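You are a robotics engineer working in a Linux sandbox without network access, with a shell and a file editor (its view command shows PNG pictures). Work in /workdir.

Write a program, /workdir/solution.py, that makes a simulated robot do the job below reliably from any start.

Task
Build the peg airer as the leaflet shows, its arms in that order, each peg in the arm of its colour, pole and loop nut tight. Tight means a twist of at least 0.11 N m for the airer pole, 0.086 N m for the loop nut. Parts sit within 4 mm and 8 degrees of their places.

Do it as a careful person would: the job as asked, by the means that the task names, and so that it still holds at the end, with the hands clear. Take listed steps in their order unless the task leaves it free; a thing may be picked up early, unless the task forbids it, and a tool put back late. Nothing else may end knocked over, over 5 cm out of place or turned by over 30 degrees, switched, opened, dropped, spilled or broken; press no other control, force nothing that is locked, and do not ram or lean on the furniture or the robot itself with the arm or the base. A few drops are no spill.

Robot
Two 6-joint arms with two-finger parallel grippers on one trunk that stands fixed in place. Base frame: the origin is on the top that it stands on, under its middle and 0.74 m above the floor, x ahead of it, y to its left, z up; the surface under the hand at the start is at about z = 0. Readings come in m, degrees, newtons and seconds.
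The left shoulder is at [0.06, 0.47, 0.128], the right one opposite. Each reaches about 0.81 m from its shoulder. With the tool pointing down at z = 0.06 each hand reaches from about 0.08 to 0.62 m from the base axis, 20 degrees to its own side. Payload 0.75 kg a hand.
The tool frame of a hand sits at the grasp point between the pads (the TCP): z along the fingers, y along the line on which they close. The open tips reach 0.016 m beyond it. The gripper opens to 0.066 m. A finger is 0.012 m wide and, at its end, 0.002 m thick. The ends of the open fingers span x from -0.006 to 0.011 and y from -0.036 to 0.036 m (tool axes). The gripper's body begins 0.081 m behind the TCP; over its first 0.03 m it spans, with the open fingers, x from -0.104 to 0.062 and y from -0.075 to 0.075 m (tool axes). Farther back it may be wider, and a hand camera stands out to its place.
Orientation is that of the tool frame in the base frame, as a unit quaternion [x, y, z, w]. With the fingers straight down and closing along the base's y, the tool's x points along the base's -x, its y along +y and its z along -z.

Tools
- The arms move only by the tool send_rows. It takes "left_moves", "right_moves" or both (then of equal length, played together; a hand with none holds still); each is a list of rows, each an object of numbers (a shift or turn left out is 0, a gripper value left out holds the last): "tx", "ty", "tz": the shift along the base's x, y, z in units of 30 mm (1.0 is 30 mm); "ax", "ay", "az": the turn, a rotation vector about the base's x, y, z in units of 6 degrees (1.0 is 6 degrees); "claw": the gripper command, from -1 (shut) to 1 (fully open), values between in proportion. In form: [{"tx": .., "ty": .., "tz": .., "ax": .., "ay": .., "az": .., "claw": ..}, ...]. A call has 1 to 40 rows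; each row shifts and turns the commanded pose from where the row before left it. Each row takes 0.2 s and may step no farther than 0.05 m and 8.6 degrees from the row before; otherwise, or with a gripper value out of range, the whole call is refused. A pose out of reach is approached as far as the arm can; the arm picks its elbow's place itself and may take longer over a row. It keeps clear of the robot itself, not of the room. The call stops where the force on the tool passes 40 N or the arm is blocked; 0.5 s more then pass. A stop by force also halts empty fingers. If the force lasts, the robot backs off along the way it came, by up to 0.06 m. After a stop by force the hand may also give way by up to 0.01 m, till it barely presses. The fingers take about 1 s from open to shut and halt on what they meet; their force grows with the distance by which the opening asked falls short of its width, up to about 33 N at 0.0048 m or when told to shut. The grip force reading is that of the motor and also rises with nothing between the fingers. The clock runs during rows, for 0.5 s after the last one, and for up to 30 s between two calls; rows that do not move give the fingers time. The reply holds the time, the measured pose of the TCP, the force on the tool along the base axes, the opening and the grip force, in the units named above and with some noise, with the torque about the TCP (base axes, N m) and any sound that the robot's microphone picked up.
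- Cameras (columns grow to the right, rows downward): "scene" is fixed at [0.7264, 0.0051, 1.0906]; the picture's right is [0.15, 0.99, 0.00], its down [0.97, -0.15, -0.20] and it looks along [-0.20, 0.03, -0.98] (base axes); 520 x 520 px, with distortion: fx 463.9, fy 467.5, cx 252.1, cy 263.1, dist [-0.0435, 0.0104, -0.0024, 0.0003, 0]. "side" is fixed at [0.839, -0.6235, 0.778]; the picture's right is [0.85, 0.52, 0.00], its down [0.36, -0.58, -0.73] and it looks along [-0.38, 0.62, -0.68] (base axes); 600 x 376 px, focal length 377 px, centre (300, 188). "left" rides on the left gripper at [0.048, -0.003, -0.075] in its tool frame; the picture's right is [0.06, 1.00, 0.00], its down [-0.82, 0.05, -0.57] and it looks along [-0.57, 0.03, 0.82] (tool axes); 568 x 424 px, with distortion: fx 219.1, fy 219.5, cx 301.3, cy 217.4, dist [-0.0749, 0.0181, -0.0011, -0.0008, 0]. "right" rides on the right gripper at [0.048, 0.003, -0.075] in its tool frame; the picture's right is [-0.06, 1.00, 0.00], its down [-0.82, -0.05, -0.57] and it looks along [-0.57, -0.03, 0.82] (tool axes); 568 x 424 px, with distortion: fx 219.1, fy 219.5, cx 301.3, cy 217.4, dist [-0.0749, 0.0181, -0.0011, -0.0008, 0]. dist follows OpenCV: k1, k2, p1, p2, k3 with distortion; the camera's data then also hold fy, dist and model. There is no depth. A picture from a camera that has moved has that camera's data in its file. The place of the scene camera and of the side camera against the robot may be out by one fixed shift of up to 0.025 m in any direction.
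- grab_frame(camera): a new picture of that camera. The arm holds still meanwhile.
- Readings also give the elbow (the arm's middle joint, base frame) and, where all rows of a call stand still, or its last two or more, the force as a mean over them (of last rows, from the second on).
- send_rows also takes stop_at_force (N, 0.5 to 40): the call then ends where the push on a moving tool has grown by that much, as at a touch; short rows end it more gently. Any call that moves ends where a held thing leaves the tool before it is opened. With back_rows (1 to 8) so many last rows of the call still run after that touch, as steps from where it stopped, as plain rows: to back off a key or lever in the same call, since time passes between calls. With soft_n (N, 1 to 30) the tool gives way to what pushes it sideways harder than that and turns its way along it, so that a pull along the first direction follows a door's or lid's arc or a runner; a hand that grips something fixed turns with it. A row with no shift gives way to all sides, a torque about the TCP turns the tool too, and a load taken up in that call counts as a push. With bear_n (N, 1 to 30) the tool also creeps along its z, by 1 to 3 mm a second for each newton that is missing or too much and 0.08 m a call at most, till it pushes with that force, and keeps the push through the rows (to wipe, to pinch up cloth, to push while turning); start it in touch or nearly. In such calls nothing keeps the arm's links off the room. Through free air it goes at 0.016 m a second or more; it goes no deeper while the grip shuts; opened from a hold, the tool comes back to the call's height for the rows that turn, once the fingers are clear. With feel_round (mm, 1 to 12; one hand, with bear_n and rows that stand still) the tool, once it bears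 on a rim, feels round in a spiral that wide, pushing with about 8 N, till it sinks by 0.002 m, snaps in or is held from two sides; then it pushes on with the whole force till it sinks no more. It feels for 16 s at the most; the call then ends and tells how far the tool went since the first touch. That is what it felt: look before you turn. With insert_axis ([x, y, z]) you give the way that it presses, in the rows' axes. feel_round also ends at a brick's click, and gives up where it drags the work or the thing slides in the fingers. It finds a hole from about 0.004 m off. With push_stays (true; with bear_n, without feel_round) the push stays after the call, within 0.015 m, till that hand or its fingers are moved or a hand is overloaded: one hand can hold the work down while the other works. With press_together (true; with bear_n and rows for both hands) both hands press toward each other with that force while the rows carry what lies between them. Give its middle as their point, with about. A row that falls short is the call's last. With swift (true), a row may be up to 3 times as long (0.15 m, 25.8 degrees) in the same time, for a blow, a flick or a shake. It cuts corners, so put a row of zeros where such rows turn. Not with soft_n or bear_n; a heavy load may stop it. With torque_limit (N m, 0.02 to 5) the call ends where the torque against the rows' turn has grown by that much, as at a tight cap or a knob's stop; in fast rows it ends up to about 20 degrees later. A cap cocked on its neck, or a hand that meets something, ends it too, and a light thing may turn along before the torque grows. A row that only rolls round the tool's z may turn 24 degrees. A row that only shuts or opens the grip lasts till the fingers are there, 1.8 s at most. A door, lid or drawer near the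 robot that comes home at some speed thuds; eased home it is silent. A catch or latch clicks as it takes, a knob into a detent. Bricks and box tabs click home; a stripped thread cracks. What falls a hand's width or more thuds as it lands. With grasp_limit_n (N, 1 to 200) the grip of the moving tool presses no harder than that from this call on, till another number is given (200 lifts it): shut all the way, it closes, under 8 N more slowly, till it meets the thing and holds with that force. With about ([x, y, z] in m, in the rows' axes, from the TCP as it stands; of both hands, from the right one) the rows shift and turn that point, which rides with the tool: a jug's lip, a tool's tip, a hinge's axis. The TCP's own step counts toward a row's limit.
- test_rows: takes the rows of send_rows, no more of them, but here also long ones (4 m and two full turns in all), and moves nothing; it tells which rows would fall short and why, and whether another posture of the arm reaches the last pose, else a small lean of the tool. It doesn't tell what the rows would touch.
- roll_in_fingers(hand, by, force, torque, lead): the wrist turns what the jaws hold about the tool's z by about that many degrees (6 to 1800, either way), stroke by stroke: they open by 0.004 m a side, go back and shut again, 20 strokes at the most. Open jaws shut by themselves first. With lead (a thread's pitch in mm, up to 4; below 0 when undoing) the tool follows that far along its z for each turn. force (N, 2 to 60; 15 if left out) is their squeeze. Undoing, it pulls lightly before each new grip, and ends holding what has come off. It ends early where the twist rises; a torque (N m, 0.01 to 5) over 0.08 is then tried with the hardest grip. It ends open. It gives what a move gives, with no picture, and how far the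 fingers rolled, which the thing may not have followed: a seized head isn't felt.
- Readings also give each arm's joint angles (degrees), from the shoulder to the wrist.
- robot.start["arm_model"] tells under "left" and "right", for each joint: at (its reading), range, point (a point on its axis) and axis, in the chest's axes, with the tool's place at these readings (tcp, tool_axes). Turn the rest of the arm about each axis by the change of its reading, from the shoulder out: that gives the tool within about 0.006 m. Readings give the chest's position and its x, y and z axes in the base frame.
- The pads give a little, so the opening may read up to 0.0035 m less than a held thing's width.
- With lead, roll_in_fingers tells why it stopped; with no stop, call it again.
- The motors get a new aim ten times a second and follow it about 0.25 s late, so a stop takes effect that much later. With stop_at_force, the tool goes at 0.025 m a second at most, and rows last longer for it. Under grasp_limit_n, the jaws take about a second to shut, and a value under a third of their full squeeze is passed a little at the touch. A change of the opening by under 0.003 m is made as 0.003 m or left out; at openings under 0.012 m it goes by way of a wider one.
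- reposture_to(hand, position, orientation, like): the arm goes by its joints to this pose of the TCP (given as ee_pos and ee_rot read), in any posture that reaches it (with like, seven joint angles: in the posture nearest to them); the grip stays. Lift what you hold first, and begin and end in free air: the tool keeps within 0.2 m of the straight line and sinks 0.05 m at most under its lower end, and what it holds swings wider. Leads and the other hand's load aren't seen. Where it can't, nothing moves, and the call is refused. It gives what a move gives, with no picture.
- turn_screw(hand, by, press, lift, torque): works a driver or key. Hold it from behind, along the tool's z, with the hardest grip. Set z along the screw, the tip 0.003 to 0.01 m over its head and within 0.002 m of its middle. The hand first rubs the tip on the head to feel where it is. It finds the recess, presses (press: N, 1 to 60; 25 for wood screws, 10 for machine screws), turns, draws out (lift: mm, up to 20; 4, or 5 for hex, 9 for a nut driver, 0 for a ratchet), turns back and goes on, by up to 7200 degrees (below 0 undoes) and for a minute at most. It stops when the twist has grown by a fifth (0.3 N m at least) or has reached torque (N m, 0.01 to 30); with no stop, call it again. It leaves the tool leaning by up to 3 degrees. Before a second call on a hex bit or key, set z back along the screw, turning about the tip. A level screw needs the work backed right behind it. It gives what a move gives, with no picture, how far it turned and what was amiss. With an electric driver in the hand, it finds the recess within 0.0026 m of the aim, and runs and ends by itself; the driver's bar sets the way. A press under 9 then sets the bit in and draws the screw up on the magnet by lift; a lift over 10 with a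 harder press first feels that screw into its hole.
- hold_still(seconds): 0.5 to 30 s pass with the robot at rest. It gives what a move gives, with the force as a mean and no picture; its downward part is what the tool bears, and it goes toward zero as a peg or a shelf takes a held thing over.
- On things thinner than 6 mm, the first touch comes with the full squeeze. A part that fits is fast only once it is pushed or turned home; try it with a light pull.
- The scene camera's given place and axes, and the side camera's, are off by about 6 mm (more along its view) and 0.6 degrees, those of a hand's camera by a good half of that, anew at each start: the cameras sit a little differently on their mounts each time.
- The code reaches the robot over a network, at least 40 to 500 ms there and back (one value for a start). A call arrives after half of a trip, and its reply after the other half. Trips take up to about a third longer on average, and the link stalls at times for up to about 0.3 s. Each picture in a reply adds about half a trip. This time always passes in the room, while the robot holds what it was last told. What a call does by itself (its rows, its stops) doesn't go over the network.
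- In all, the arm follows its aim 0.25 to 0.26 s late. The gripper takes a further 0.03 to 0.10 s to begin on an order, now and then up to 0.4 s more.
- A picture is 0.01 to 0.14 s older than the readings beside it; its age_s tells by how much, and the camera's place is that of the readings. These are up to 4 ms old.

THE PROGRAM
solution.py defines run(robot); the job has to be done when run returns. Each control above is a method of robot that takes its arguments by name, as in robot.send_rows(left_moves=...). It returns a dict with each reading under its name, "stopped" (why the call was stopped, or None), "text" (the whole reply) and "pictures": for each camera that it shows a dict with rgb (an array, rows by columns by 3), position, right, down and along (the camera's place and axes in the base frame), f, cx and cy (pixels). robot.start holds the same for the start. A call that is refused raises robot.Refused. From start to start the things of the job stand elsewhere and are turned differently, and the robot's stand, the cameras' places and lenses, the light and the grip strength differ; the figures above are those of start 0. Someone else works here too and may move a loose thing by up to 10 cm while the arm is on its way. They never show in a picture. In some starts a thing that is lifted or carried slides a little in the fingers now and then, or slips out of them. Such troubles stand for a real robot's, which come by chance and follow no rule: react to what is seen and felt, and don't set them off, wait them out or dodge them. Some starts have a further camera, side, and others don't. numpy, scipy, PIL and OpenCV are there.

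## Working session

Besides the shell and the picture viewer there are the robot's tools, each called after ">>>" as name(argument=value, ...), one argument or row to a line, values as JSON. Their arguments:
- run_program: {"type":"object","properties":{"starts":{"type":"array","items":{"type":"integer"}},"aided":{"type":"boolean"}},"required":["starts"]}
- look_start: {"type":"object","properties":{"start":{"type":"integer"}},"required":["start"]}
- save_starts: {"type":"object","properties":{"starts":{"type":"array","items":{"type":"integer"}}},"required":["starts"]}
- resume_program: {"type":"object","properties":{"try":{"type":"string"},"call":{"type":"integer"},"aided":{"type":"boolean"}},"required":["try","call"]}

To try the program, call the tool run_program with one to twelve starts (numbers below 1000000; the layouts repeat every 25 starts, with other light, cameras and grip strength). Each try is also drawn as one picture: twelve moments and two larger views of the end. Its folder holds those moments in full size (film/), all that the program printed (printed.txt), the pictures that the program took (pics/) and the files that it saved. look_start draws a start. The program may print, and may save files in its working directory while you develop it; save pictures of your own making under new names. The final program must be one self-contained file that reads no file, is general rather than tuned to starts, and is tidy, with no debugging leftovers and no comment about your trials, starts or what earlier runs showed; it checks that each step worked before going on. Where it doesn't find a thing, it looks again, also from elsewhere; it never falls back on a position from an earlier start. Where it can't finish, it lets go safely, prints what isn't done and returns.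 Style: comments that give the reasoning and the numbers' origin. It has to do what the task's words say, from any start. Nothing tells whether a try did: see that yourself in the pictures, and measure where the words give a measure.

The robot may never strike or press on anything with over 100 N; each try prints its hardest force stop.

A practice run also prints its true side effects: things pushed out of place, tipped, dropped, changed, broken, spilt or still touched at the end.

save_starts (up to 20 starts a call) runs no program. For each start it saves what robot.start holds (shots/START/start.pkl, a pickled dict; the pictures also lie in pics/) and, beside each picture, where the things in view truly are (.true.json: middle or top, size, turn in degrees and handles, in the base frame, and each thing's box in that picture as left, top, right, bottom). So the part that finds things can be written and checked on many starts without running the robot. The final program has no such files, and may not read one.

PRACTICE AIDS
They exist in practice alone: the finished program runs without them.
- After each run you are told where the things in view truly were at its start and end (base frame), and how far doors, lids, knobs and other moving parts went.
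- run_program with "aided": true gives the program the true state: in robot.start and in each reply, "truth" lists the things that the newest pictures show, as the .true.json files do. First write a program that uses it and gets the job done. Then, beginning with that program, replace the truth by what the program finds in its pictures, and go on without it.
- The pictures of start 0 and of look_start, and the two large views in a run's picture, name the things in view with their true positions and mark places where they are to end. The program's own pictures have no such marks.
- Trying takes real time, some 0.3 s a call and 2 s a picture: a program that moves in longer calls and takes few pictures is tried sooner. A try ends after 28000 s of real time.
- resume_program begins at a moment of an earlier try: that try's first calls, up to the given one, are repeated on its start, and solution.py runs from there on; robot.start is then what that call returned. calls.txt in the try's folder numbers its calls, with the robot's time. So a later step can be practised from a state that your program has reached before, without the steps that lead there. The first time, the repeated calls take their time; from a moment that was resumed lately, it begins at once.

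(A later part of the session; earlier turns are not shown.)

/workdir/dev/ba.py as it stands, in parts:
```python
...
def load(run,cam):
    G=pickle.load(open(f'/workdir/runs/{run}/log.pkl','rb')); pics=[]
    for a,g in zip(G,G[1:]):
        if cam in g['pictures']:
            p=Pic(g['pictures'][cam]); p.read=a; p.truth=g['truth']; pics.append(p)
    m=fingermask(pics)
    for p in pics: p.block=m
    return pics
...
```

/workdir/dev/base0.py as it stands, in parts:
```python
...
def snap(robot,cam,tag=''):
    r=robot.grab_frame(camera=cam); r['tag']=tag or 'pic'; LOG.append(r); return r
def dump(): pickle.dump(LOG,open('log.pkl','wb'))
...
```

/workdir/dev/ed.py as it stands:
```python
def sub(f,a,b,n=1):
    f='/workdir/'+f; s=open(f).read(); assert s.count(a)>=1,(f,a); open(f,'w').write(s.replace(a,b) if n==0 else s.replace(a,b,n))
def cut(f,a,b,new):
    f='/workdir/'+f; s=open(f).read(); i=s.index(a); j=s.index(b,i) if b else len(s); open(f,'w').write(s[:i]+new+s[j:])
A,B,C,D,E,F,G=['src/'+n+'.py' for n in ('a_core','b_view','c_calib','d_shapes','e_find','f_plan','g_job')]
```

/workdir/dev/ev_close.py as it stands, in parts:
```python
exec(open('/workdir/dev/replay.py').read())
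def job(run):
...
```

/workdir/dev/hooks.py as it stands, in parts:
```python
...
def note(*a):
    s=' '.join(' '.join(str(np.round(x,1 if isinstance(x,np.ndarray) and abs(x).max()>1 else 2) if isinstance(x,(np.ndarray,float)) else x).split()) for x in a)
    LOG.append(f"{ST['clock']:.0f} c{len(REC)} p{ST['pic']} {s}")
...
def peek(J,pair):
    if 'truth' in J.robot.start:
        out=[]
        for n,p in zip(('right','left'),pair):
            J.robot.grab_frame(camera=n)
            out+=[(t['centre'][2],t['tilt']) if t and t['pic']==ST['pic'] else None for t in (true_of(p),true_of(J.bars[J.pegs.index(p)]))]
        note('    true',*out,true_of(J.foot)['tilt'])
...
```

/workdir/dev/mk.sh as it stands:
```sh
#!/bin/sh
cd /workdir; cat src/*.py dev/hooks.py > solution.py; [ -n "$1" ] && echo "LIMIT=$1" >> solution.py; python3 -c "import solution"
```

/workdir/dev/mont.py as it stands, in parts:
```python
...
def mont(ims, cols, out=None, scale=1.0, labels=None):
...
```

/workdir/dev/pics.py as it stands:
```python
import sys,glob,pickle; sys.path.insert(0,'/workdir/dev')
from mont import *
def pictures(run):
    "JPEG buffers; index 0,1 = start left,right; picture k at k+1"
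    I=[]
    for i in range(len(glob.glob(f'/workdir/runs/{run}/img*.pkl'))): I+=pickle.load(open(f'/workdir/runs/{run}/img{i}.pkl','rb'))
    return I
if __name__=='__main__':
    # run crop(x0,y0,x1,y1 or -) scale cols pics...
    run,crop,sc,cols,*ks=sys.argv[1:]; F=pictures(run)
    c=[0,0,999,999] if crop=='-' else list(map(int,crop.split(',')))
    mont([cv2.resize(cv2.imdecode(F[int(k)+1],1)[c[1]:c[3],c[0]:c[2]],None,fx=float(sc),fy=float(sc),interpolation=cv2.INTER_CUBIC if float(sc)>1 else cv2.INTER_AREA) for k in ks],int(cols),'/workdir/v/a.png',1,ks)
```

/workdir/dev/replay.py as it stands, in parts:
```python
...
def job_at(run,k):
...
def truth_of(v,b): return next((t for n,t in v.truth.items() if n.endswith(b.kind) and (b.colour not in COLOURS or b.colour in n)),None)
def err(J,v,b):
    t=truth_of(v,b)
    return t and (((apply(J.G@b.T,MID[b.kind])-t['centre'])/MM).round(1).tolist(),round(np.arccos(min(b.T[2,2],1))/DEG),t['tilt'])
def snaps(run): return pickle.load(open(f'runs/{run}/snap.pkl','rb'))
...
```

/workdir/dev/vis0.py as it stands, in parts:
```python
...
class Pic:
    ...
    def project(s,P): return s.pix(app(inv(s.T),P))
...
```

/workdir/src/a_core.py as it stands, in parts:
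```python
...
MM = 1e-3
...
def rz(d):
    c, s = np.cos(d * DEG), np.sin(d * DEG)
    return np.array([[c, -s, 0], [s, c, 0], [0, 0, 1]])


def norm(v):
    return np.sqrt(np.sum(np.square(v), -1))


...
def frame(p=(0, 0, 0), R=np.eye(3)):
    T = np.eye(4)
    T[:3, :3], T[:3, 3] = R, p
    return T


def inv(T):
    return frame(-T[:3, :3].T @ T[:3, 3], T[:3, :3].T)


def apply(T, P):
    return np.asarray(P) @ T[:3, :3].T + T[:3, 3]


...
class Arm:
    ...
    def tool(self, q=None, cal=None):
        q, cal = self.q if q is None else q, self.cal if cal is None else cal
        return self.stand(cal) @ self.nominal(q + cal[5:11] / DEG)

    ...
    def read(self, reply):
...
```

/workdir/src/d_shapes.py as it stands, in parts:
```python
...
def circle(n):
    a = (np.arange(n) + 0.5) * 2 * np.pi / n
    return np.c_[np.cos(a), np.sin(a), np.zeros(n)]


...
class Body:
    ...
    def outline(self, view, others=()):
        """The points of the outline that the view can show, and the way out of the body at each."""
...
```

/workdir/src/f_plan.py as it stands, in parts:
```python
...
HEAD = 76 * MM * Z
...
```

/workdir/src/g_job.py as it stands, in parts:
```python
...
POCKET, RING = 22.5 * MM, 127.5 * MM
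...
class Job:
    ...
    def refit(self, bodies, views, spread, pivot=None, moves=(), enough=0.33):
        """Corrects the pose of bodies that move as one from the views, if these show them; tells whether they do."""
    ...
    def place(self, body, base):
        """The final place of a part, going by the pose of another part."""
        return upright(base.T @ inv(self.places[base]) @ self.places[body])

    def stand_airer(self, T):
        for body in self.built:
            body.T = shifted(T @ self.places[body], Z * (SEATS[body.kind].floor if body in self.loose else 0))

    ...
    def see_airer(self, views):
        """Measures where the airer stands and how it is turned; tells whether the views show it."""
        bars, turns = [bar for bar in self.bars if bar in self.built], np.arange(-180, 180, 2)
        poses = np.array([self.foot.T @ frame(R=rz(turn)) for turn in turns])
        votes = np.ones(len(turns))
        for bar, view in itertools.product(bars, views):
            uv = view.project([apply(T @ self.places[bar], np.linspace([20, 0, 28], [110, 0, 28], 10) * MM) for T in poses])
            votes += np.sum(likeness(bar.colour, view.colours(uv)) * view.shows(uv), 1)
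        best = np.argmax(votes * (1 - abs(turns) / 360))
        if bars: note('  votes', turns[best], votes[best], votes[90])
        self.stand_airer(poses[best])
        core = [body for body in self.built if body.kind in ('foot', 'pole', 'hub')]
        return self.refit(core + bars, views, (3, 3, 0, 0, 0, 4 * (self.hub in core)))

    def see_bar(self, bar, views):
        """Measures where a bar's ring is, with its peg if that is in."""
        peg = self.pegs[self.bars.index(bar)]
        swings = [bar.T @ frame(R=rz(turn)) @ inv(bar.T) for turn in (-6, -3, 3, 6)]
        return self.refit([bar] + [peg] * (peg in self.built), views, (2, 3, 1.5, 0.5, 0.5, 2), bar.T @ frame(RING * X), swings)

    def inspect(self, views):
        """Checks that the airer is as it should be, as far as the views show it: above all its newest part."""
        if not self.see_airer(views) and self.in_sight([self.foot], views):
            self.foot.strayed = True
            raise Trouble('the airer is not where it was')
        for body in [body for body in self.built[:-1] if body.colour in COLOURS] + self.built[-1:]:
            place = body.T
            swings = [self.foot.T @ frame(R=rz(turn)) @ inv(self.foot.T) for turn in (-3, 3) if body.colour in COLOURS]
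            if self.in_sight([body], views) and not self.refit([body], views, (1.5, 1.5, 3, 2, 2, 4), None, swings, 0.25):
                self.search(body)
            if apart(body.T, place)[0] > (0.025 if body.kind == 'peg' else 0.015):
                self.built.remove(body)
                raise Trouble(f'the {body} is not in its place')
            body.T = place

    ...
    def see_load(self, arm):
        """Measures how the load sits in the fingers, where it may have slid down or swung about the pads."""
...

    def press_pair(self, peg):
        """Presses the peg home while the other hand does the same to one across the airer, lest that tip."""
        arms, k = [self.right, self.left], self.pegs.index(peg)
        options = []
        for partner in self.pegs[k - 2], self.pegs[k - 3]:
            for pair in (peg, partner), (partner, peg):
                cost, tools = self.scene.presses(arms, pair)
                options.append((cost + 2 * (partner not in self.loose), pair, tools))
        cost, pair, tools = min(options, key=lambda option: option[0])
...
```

View /workdir/v/a.png

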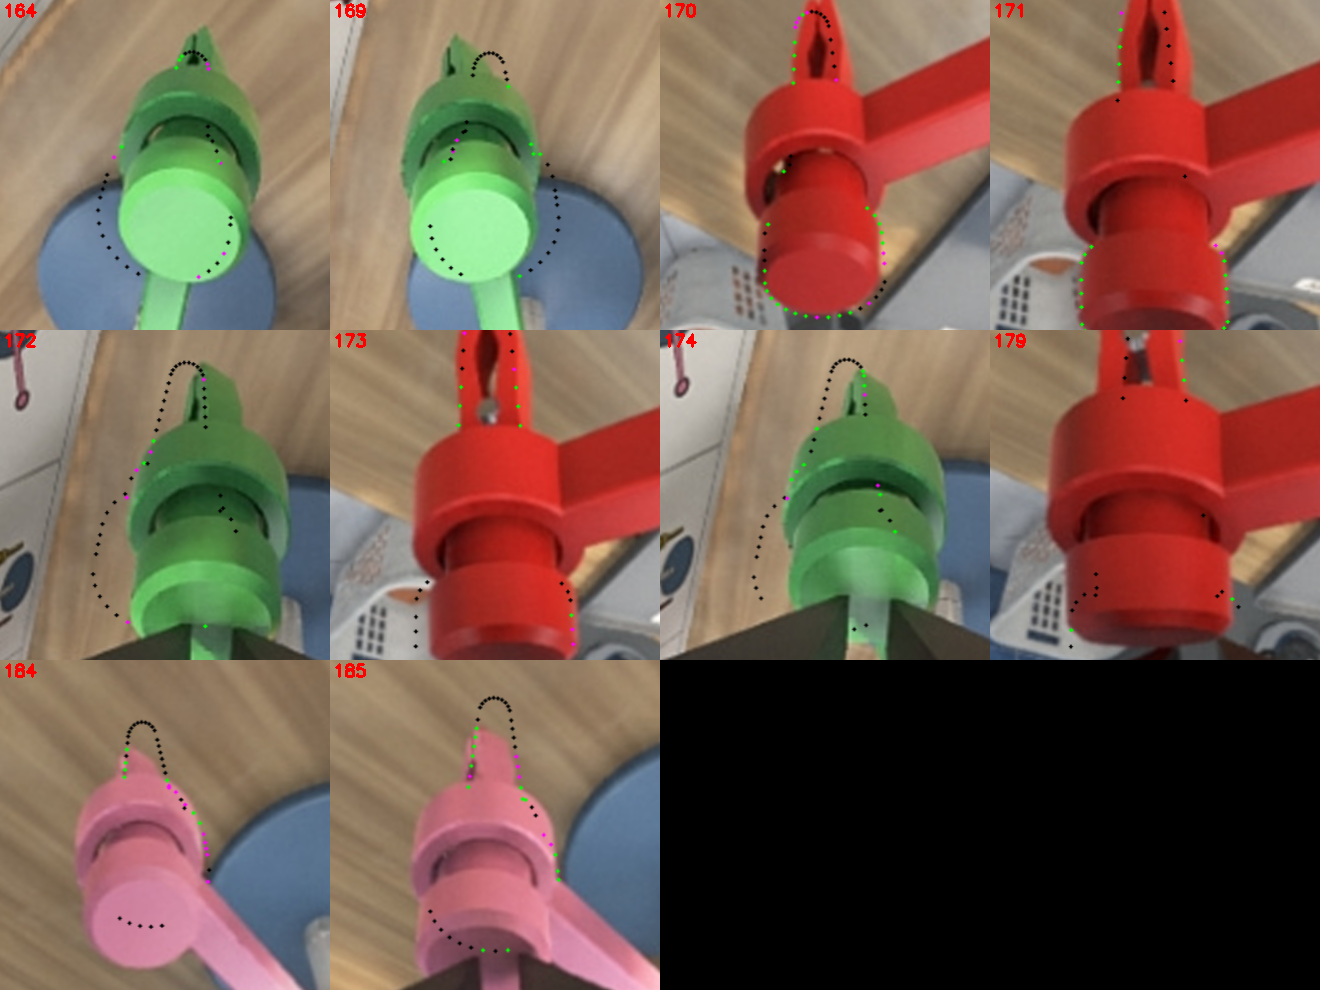

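```bash
cd /workdir && python3 - <<'E'
exec(open('/workdir/dev/ed.py').read())
sub('dev/hooks.py',"            J.robot.grab_frame(camera=n)\n","            J.robot.grab_frame(camera=n); SNAP.append(dict(SNAP[-1],by=('peek','')))\n")
import pickle
f,R=pickle.load(open('runs/038_start127/rec.pkl','rb')); S=pickle.load(open('runs/038_start127/snap.pkl','rb')); N=[]; it=iter(S)
for i,(n,k,r) in enumerate(R):
    if n=='grab_frame':
        pk=i>1000 and (R[i-1][0]=='grab_frame' or R[i+1][0]=='grab_frame')
        N.append(dict(N[-1],by=('peek','')) if pk else next(it))
print(len(N),len(list(it))); pickle.dump(N,open('runs/038_start127/snap.pkl','wb'))
E
cat > /tmp/t2.py <<'E'
exec(open('/workdir/dev/replay.py').read())
run='038_start127'; ims=[];L=[]
def both(v,B,others,c,k=2.5,size=330):
    im=cv2.resize(v.rgb[:,:,::-1],None,fx=k,fy=k,interpolation=cv2.INTER_CUBIC)
    for b,col in zip(B,((0,0,0),(255,255,255))):
        for p in v.project(b.outline(v,others)[0]): cv2.circle(im,tuple(np.round(((p+.5)*k-.5)*16).astype(int).tolist()),22,col,-1,cv2.LINE_AA,4)
    return cv2.getRectSubPix(im,(size,size),tuple(((v.project(c)+.5)*k).tolist()))
for k,s in enumerate(snaps(run),1):
    if s['by']==('hover','press_pair'):
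        J,v=job_at(run,k); J.see_airer([v]); peg=min(J.pegs,key=lambda p:norm(apply(p.T,HEAD)-v.arm.tool()[:3,3])); bar=J.bars[J.pegs.index(peg)]
        J.see_bar(bar,[v]); print(k,peg,err(J,v,bar),err(J,v,peg))
        ims.append(both(v,[peg,bar],J.scene.things,apply(peg.T,.06*Z))); L.append(k)
mont(ims,4,'v/a.png',1,L)
E
python3 /tmp/t2.py | grep -v -E "votes"
```

```text
223 0
  refit airer 0.77  345 [-1.03  1.48  0.    0.    0.   -1.25]
  refit green arm 0.56 [42, 3, 20, 28, 1] 111 [ 0.85 -0.04 -0.29  0.09 -0.05 -0.2 ]
164 green peg ([-0.7, 1.7, -0.4], 0, 0) ([-0.6, -3.8, -0.9], 0, 5)
  refit airer 0.76  359 [-0.44  0.84  0.    0.    0.    2.09]
  refit green arm 0.54 [41, 8, 19, 13, 10] 118 [ 0.11  0.33 -0.2   0.03 -0.05  0.26]
169 green peg ([-0.4, 1.2, -0.3], 0, 0) ([6.2, 0.6, -0.7], 0, 5)
  refit airer 0.64  97 [ 1.02  0.71  0.    0.    0.   -1.78]
  refit red arm 0.5 [31, -15, 11, 23, 19] 98 [ 0.56  1.58 -1.05  0.06  0.    0.88]
170 red peg ([1.8, -0.2, -1.0], 0, 0) ([3.8, 2.8, -2.5], 0, 4)
  refit airer 0.48  119 [-2.63 -0.77  0.    0.    0.   -1.98]
  refit yellow arm 0.45 [27, 5, 13, 8, -5] 102 [ 0.05 -0.37 -0.54 -0.01 -0.06  0.04]
183 yellow peg ([-0.4, -0.6, -0.6], 0, 0) ([0.2, 3.7, -0.0], 0, 6)
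  refit airer 0.65  326 [ 1.84 -0.76  0.    0.    0.    1.08]
  refit pink arm 0.55 [36, 1, 17, 22, 12] 96 [-0.23  1.23 -0.11  0.   -0.08  0.58]
184 pink peg ([0.3, -1.1, -0.2], 0, 0) ([-3.0, 0.5, -0.6], 0, 2)
  refit airer 0.62  63 [1.23 0.67 0.   0.   0.   0.02]
  refit blue arm 0.53 [29, -16, 14, 25, -26] 83 [-0.37  0.52 -0.64 -0.02 -0.15  0.23]
199 blue peg ([1.1, -0.1, -0.8], 0, 0) ([0.9, -1.3, -1.1], 0, 2)
  refit airer 0.56  74 [-3.48 -0.51  0.    0.    0.   -0.5 ]
  refit red arm 0.35 [10, -3, -2, -8, -20] 63 [ 0.   -0.12 -0.2  -0.01  0.   -0.34]
200 red peg ([-0.6, 0.1, -0.2], 0, 0) ([5.8, 5.7, 6.3], 0, 12)
  refit airer 0.23  30 [0.68 0.24 0.   0.   0.   2.38]
  refit red arm 0.24 [2, -19, -16, -10, -2] 45 [ 0.11  6.69 -0.64 -0.11  0.   -0.38]
205 red peg ([-1.2, -5.1, 0.0], 0, 0) ([-0.2, -4.0, 6.5], 0, 13)
  refit airer 0.58  69 [ 1.89  0.98  0.    0.    0.   -0.15]
  refit blue arm 0.67 [42, -19, 21, 26, -20] 85 [-0.32 -0.09 -0.97  0.1  -0.05 -0.73]
210 blue peg ([1.3, -1.0, -1.0], 0, 0) ([0.3, -0.9, -1.5], 0, 1)
  refit airer 0.56  175 [-3.52 -0.15  0.    0.    0.   -2.57]
  refit red arm 0.34 [17, -17, -3, -2, -22] 111 [ 0.11 -0.26 -0.47  0.03  0.03 -0.5 ]
211 red peg ([-0.4, 0.7, -0.4], 0, 0) ([8.0, 10.7, 6.0], 0, 12)
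```

View /workdir/v/a.png

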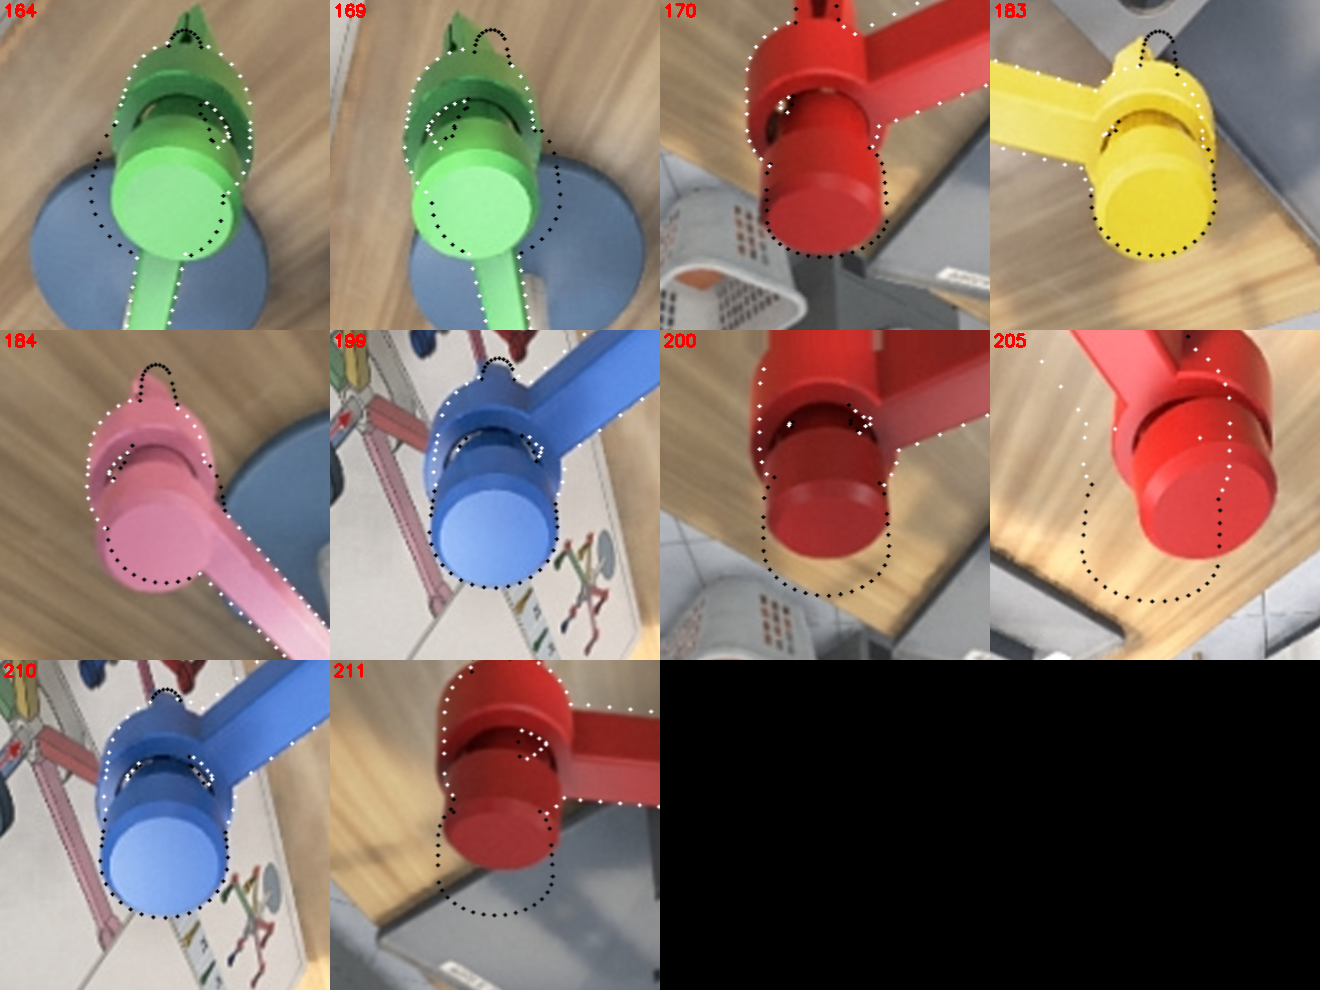

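```bash
cd /workdir && cp -r src src_v4 && python3 - <<'E'
exec(open('/workdir/dev/ed.py').read())
cut(G,"        best = np.argmax(votes * (1 - abs(turns) / 360))","    def inspect(",'''        best = np.argmax(votes * (1 - abs(turns) / 360))
        if bars: note('  votes', turns[best], votes[best], votes[90])
        self.stand_airer(self.foot.T)
        core = [body for body in self.built if body.kind in ('foot', 'pole', 'hub')]
        seen = self.refit(core + bars, views, (3, 3, 0, 0, 0, 4 * (self.hub in core)), None, [poses[best] @ inv(self.foot.T)])
        self.stand_airer(self.foot.T)
        return seen

    def see_bar(self, bar, views):
        """Measures where a bar's ring is; its peg goes along."""
        peg, before = self.pegs[self.bars.index(bar)], bar.T
        swings = [bar.T @ frame(R=rz(turn)) @ inv(bar.T) for turn in (-6, -3, 3, 6)]
        seen = self.refit([bar], views, (2, 3, 1.5, 0.5, 0.5, 2), bar.T @ frame(RING * X), swings)
        if peg in self.built:
            peg.T = bar.T @ inv(before) @ peg.T
        return seen

    def see_peg(self, peg, views):
        """Measures how high and how tilted a peg stands in its ring."""
        bar = self.bars[self.pegs.index(peg)]
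        if not self.see_bar(bar, views):
            return False
        peg.T = self.place(peg, bar)
        return self.refit([peg], views, (0.4, 0.4, 3, 4, 4, 0), peg.T @ frame(55 * MM * Z), [frame(Z * h * MM) for h in (5, 11)])

''')
E
cat > /tmp/t3.py <<'E'
exec(open('/tmp/t2.py').read().split("for k,s in")[0])
for k,s in enumerate(snaps(run),1):
    if s['by']==('hover','press_pair'):
        J,v=job_at(run,k); J.see_airer([v]); peg=min(J.pegs,key=lambda p:norm(apply(p.T,HEAD)-v.arm.tool()[:3,3])); bar=J.bars[J.pegs.index(peg)]
        J.see_peg(peg,[v]); print(k,peg,err(J,v,bar),err(J,v,peg))
        ims.append(both(v,[peg,bar],J.scene.things,apply(peg.T,.06*Z))); L.append(k)
mont(ims,4,'v/a.png',1,L)
for k in (168,204,209):
    J,v=job_at(run,k); vs=J.V[k-3:k+1]; J.see_airer(vs)
    for peg,bar in zip(J.pegs,J.bars):
        J.see_peg(peg,vs); w=[w for w in vs if truth_of(w,peg)][0]; print(k,peg,round((peg.T-J.place(peg,bar))[2,3]/MM,1),truth_of(w,peg)['centre'][2],err(J,w,peg))
E
python3 /tmp/t3.py | grep -v -E "votes|refit (airer|[a-z]* arm)"
```

```text
  refit green peg 0.76 [16, 18, 16] 38 [-0.39 -0.15  9.79  2.55 -3.28 -0.  ]
164 green peg ([-0.7, 1.1, -0.5], 0, 0) ([0.4, -0.9, -2.1], 4, 5)
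  refit green peg 0.68 [9, 15, 14] 39 [-0.39 -0.08  9.99  1.75 -3.57  0.  ]
169 green peg ([-0.5, 1.5, -0.3], 0, 0) ([0.5, -0.5, -1.7], 4, 5)
  refit red peg 0.41 [9, 9, 5] 39 [-0.05  0.16 10.02 -3.28  1.19  0.  ]
170 red peg ([0.4, -0.9, 0.2], 0, 0) ([1.2, -2.2, -2.2], 3, 4)
  refit yellow peg 0.59 [18, 10, 8] 41 [ 0.11 -0.2   8.99 -0.04  2.9   0.  ]
183 yellow peg ([0.3, 1.6, -0.3], 0, 0) ([1.2, 1.6, -1.9], 3, 6)
  refit pink peg 0.74 [12, 15, 14] 35 [-0.08  0.2  10.84  0.02 -0.78  0.  ]
184 pink peg ([-0.1, -0.5, -0.2], 0, 0) ([0.4, 0.1, -0.8], 1, 2)
  refit blue peg 0.64 [14, 12, 14] 40 [-0.33  0.19 11.07 -0.54 -1.75  0.  ]
199 blue peg ([-0.5, 0.1, 0.3], 0, 0) ([0.4, -0.4, -0.1], 2, 2)
  refit red peg 0.71 [14, 10, 8] 23 [-0.03  0.1   3.82 -1.81 -0.83 -0.  ]
200 red peg ([0.5, -1.0, 0.4], 0, 0) ([2.8, 2.4, -0.3], 2, 12)
  refit red peg 0.79 [16, 10, 8] 23 [ 0.21  0.28  3.82 -9.94  4.79  0.  ]
205 red peg ([1.1, 0.7, -0.6], 0, 0) ([0.4, 0.9, -0.9], 11, 13)
  refit blue peg 0.7 [16, 12, 18] 39 [-0.23  0.02 11.11  0.46 -1.14 -0.  ]
210 blue peg ([-0.5, -0.6, 0.4], 0, 0) ([0.4, 0.1, -0.1], 1, 1)
  refit red peg 0.76 [16, 11, 12] 24 [ 0.18  0.09  4.22 -1.63  3.6   0.  ]
211 red peg ([-0.0, -0.0, -0.0], 0, 0) ([1.2, 3.6, -0.3], 4, 12)
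  refit red peg 0.79 [55, 49, 49] 87 [-0.01 -0.14  8.33 -0.03  1.74  0.  ]
168 red peg 8.4 0.133 ([2.0, -2.1, -3.6], 2, 4)
  refit yellow peg 0.63 [27, 22, 23] 58 [ 0.13 -0.23  6.89 -1.43  4.17 -0.  ]
168 yellow peg 7.0 0.132 ([0.1, -0.4, -3.7], 4, 6)
  refit green peg 0.72 [51, 38, 31] 93 [ 0.16  0.05  9.59  2.23 -3.9   0.  ]
168 green peg 9.8 0.133 ([-0.2, -1.6, -2.2], 4, 5)
  refit blue peg 0.95  184 [ 0.04  0.12 10.33 -0.86 -2.14  0.  ]
168 blue peg 10.4 0.133 ([-1.2, -1.0, -1.6], 2, 2)
  refit pink peg 0.71 [37, 34, 32] 68 [ 0.11  0.02  9.96  2.01  2.01 -0.  ]
168 pink peg 10.0 0.133 ([1.8, -0.2, -1.9], 3, 2)
  refit red peg 0.9  85 [ -0.03  -0.22   4.37 -12.07   1.84   0.  ]
204 red peg 5.6 0.126 ([0.7, -0.2, -0.0], 12, 13)
  refit yellow peg 0.56 [24, 12, 4] 61 [-0.04 -0.05  0.15 -0.19  0.2   0.  ]
204 yellow peg 0.1 0.122 ([0.3, -0.8, -0.6], 0, 0)
  refit green peg 0.9  100 [ 0.16 -0.13 -0.62  0.12  0.02  0.  ]
204 green peg -0.6 0.122 ([-0.7, -0.5, -1.4], 0, 0)
  refit blue peg 0.94  172 [ 0.12  0.   10.08  0.04 -1.11 -0.  ]
204 blue peg 10.1 0.133 ([-0.5, -0.8, -1.9], 1, 1)
  refit pink peg 0.88  55 [ 0.01 -0.15  0.55  0.54 -2.32 -0.  ]
204 pink peg 0.6 0.122 ([-0.4, -1.2, -0.4], 2, 1)
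  refit red peg 0.87  84 [ -0.18  -0.32   3.76 -12.23   1.64   0.  ]
209 red peg 5.0 0.126 ([1.0, -0.5, -0.6], 12, 13)
  refit yellow peg 0.62 [24, 16, 2] 51 [ 0.04 -0.05 -0.17 -0.92 -0.97  0.  ]
209 yellow peg -0.2 0.122 ([0.5, -0.5, -0.5], 1, 0)
  refit green peg 0.87  94 [ 0.2  -0.23 -0.6   0.06 -0.37 -0.  ]
209 green peg -0.6 0.122 ([-0.7, -0.4, -1.5], 0, 0)
  refit blue peg 0.9  172 [-0.05  0.22  9.97 -0.01 -1.46 -0.  ]
209 blue peg 10.0 0.133 ([-0.4, -0.8, -1.9], 1, 1)
  refit pink peg 0.9  54 [ 0.01 -0.17  0.54  0.7  -1.11 -0.  ]
209 pink peg 0.6 0.122 ([-0.3, -0.8, -0.2], 1, 1)
```

View /workdir/v/a.png

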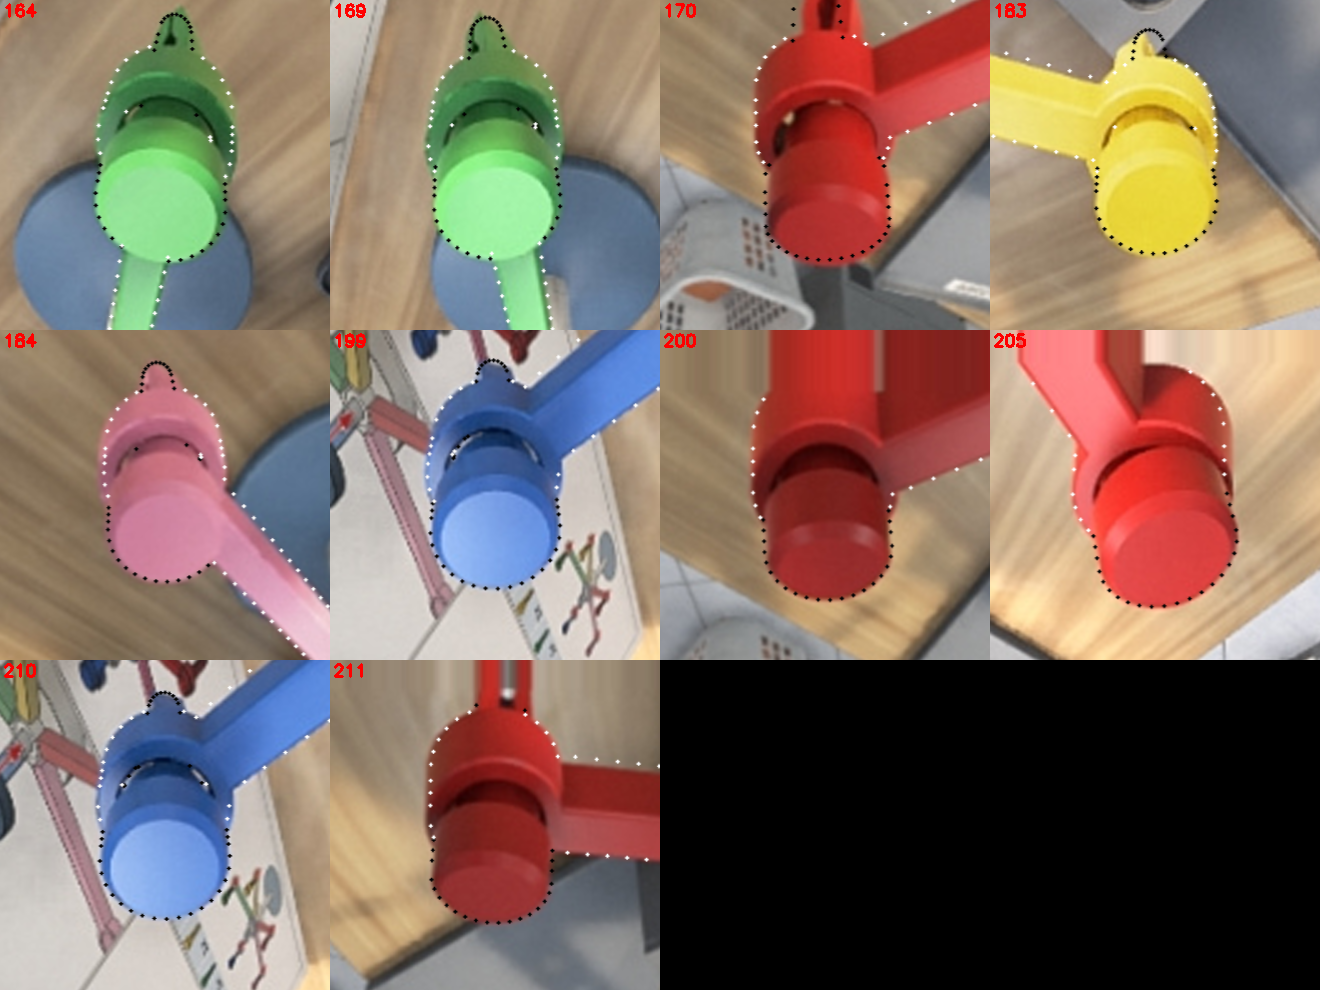

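```bash
cd /workdir && python3 - <<'E'
import re,glob,collections,numpy as np
D=collections.defaultdict(list)
for f in glob.glob('runs/038*/log.txt'):
    for l in open(f):
        m=re.match(r'\d+ c\d+ p(\d+) refit \w+ (\w+) ([\d.]+) \[((?:-?\d+, ){9}-?\d+)\] (\d+) \[([^\]]*)\](?: \| err (\[.*\]) tilt (.*))?',l)
        if m:
            s=eval(m[4]); D[m[2]].append(f"{f[14:17]}p{m[1]}:{m[3]}/{m[5]} {s[0]}v{max(s[1:4])},{max(s[4:])}"+(f" z{eval(m[7])[2]}" if m[7] else ''))
for k,v in D.items():
    if k!='peg': print(k,'; '.join(v))
print('; '.join(x for x in D['peg'] if not x.startswith('146')))
E
```

```text
pole 127p42:0.76/81 48v44,29 z-0.3; 127p43:0.76/82 49v46,37 z-0.7; 138p34:0.8/75 48v44,36 z0.5; 138p35:0.78/76 47v40,38 z0.6; 138p36:0.73/80 45v41,31 z-0.3
hub 127p51:0.63/71 33v19,21 z-1.2
arm 127p54:0.76/73 43v41,13 z-0.5; 127p55:0.78/73 45v42,12 z-0.8; 127p56:0.9/73 42v47,10 z-3.7; 127p60:0.82/76 41v45,18 z-1.7; 127p61:0.75/84 49v40,19 z-1.9; 127p62:0.74/86 49v41,11 z-2.1; 127p66:0.88/74 44v47,14 z-3.5; 127p74:0.73/77 44v40,11 z-0.7; 127p79:0.8/74 47v45,18 z-0.5; 127p80:0.87/74 42v45,16 z-4.2; 138p52:0.8/74 47v45,17 z-0.5; 138p54:0.9/73 44v45,17 z-1.3; 138p64:0.79/73 46v40,18 z-0.7; 138p140:0.33/83 11v-4,10 z-14.1; 138p141:0.56/83 9v-6,12 z-1.5; 138p142:0.52/61 21v8,5 z-1.5
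disc 127p83:0.74/37 23v12,11 z0.6; 127p84:0.62/37 18v0,7 z0.5; 127p85:0.57/37 16v0,3 z0.1
nut 127p88:0.76/36 23v13,15 z0.1; 127p89:0.72/34 20v11,11 z0.3; 127p90:0.72/35 21v15,13 z0.4
134p26:0.65/49 24v19,18 z-1.4; 134p27:0.7/22 14v11,7 z-1.2; 134p28:0.62/32 16v12,11 z-1.1; 134p31:0.65/58 28v8,16 z-0.1; 127p28:0.77/17 13v4,10 z-1.9; 127p31:0.31/44 5v3,3 z-1.5; 127p95:0.27/40 -5v-13,-1 z-3.1; 127p96:0.24/32 -6v-8,-3 z-3.6; 127p97:0.39/28 -2v-7,2 z-9.6; 127p98:0.3/39 4v0,4 z25.5; 127p104:0.46/41 12v5,4 z-0.9; 127p105:0.44/31 9v7,3 z-0.7; 127p106:0.55/28 11v6,3 z0.1; 127p109:0.43/39 10v-2,7 z0.7; 127p110:0.39/28 6v-5,5 z-0.2; 127p111:0.34/27 5v-3,3 z-1.0; 127p134:0.68/29 16v8,3 z-4.8; 127p135:0.66/28 8v-1,9 z-4.5; 127p136:0.73/7 5v12,10 z-10.0; 127p139:0.52/53 18v10,5 z-0.8; 127p140:0.53/38 14v-4,1 z-0.5; 127p141:0.57/35 15v1,2 z-0.0; 127p150:0.54/54 20v6,11 z-1.4; 127p152:0.5/57 19v8,11 z-0.1; 127p153:0.66/45 23v8,11 z-0.1; 127p154:0.54/41 16v5,2 z0.6; 138p26:0.57/51 21v10,9 z-0.4; 138p27:0.55/33 13v8,6 z-1.4; 138p28:0.6/37 17v5,8 z-1.0
```

```bash
cd /workdir && cat >> dev/replay.py <<'E'
def both(v,B,others,c,k=2.5,size=330):
    im=cv2.resize(v.rgb[:,:,::-1],None,fx=k,fy=k,interpolation=cv2.INTER_CUBIC)
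    for b,col in zip(B,((0,0,0),(255,255,255))):
        for p in v.project(b.outline(v,others)[0]): cv2.circle(im,tuple(np.round(((p+.5)*k-.5)*16).astype(int).tolist()),22,col,-1,cv2.LINE_AA,4)
    return cv2.getRectSubPix(im,(size,size),tuple(((v.project(c)+.5)*k).tolist()))
E
cat > /tmp/t4.py <<'E'
exec(open('/workdir/dev/replay.py').read())
ims=[];L=[]
for run,ks in (('038_start127',(31,95,104,109,139,150,152)),('038_start134',(31,))):
  for k in ks:
    J,v=job_at(run,k); b=v.arm.load
    try: J.see_load(v.arm)
    except Trouble as t: print(t)
    ims.append(both(v,[b],J.scene.things,apply(b.T,.045*Z),k=1.7)); L.append(k)
mont(ims,4,'v/a.png',1,L)
E
python3 /tmp/t4.py | cut -c1-90
```

```text
  refit yellow peg 0.34 [7, -2, -1, 2, -3, -14, -1, 1, 1, -7] 45 [-0.99 -0.7  -0.46  0.33 
  refit red peg 0.26 [-5, -15, -14, -12, -2, -2, -10, -9, -12, -14] 40 [  1.24   0.13   0.
  refit red peg 0.43 [11, 6, -8, -9, -16, -7, 5, -1, -2, -7] 41 [ 1.6   0.16  0.28 -0.1  -
  refit yellow peg 0.43 [10, -7, -3, -9, 4, 3, 6, -5, 0, -5] 39 [-0.64  0.4   0.14 -0.25 -
  refit blue peg 0.54 [20, 9, -7, -12, -11, 4, 5, 4, -8, -7] 54 [-1.08  0.08 -0.27 -0.02 -
  refit pink peg 0.58 [22, 8, 12, 3, -1, -1, 9, 5, -1, 1] 54 [-0.02  0.31 -0.43  0.   -0.1
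  refit pink peg 0.52 [20, 10, 3, -4, -12, -5, -3, 8, -2, -2] 57 [ 0.8   0.13 -0.49 -0.29 
  refit green peg 0.67 [29, 11, -5, -8, -6, -9, 17, 10, -1, -9] 58 [-1.31  0.77 -2.48  0.2
```

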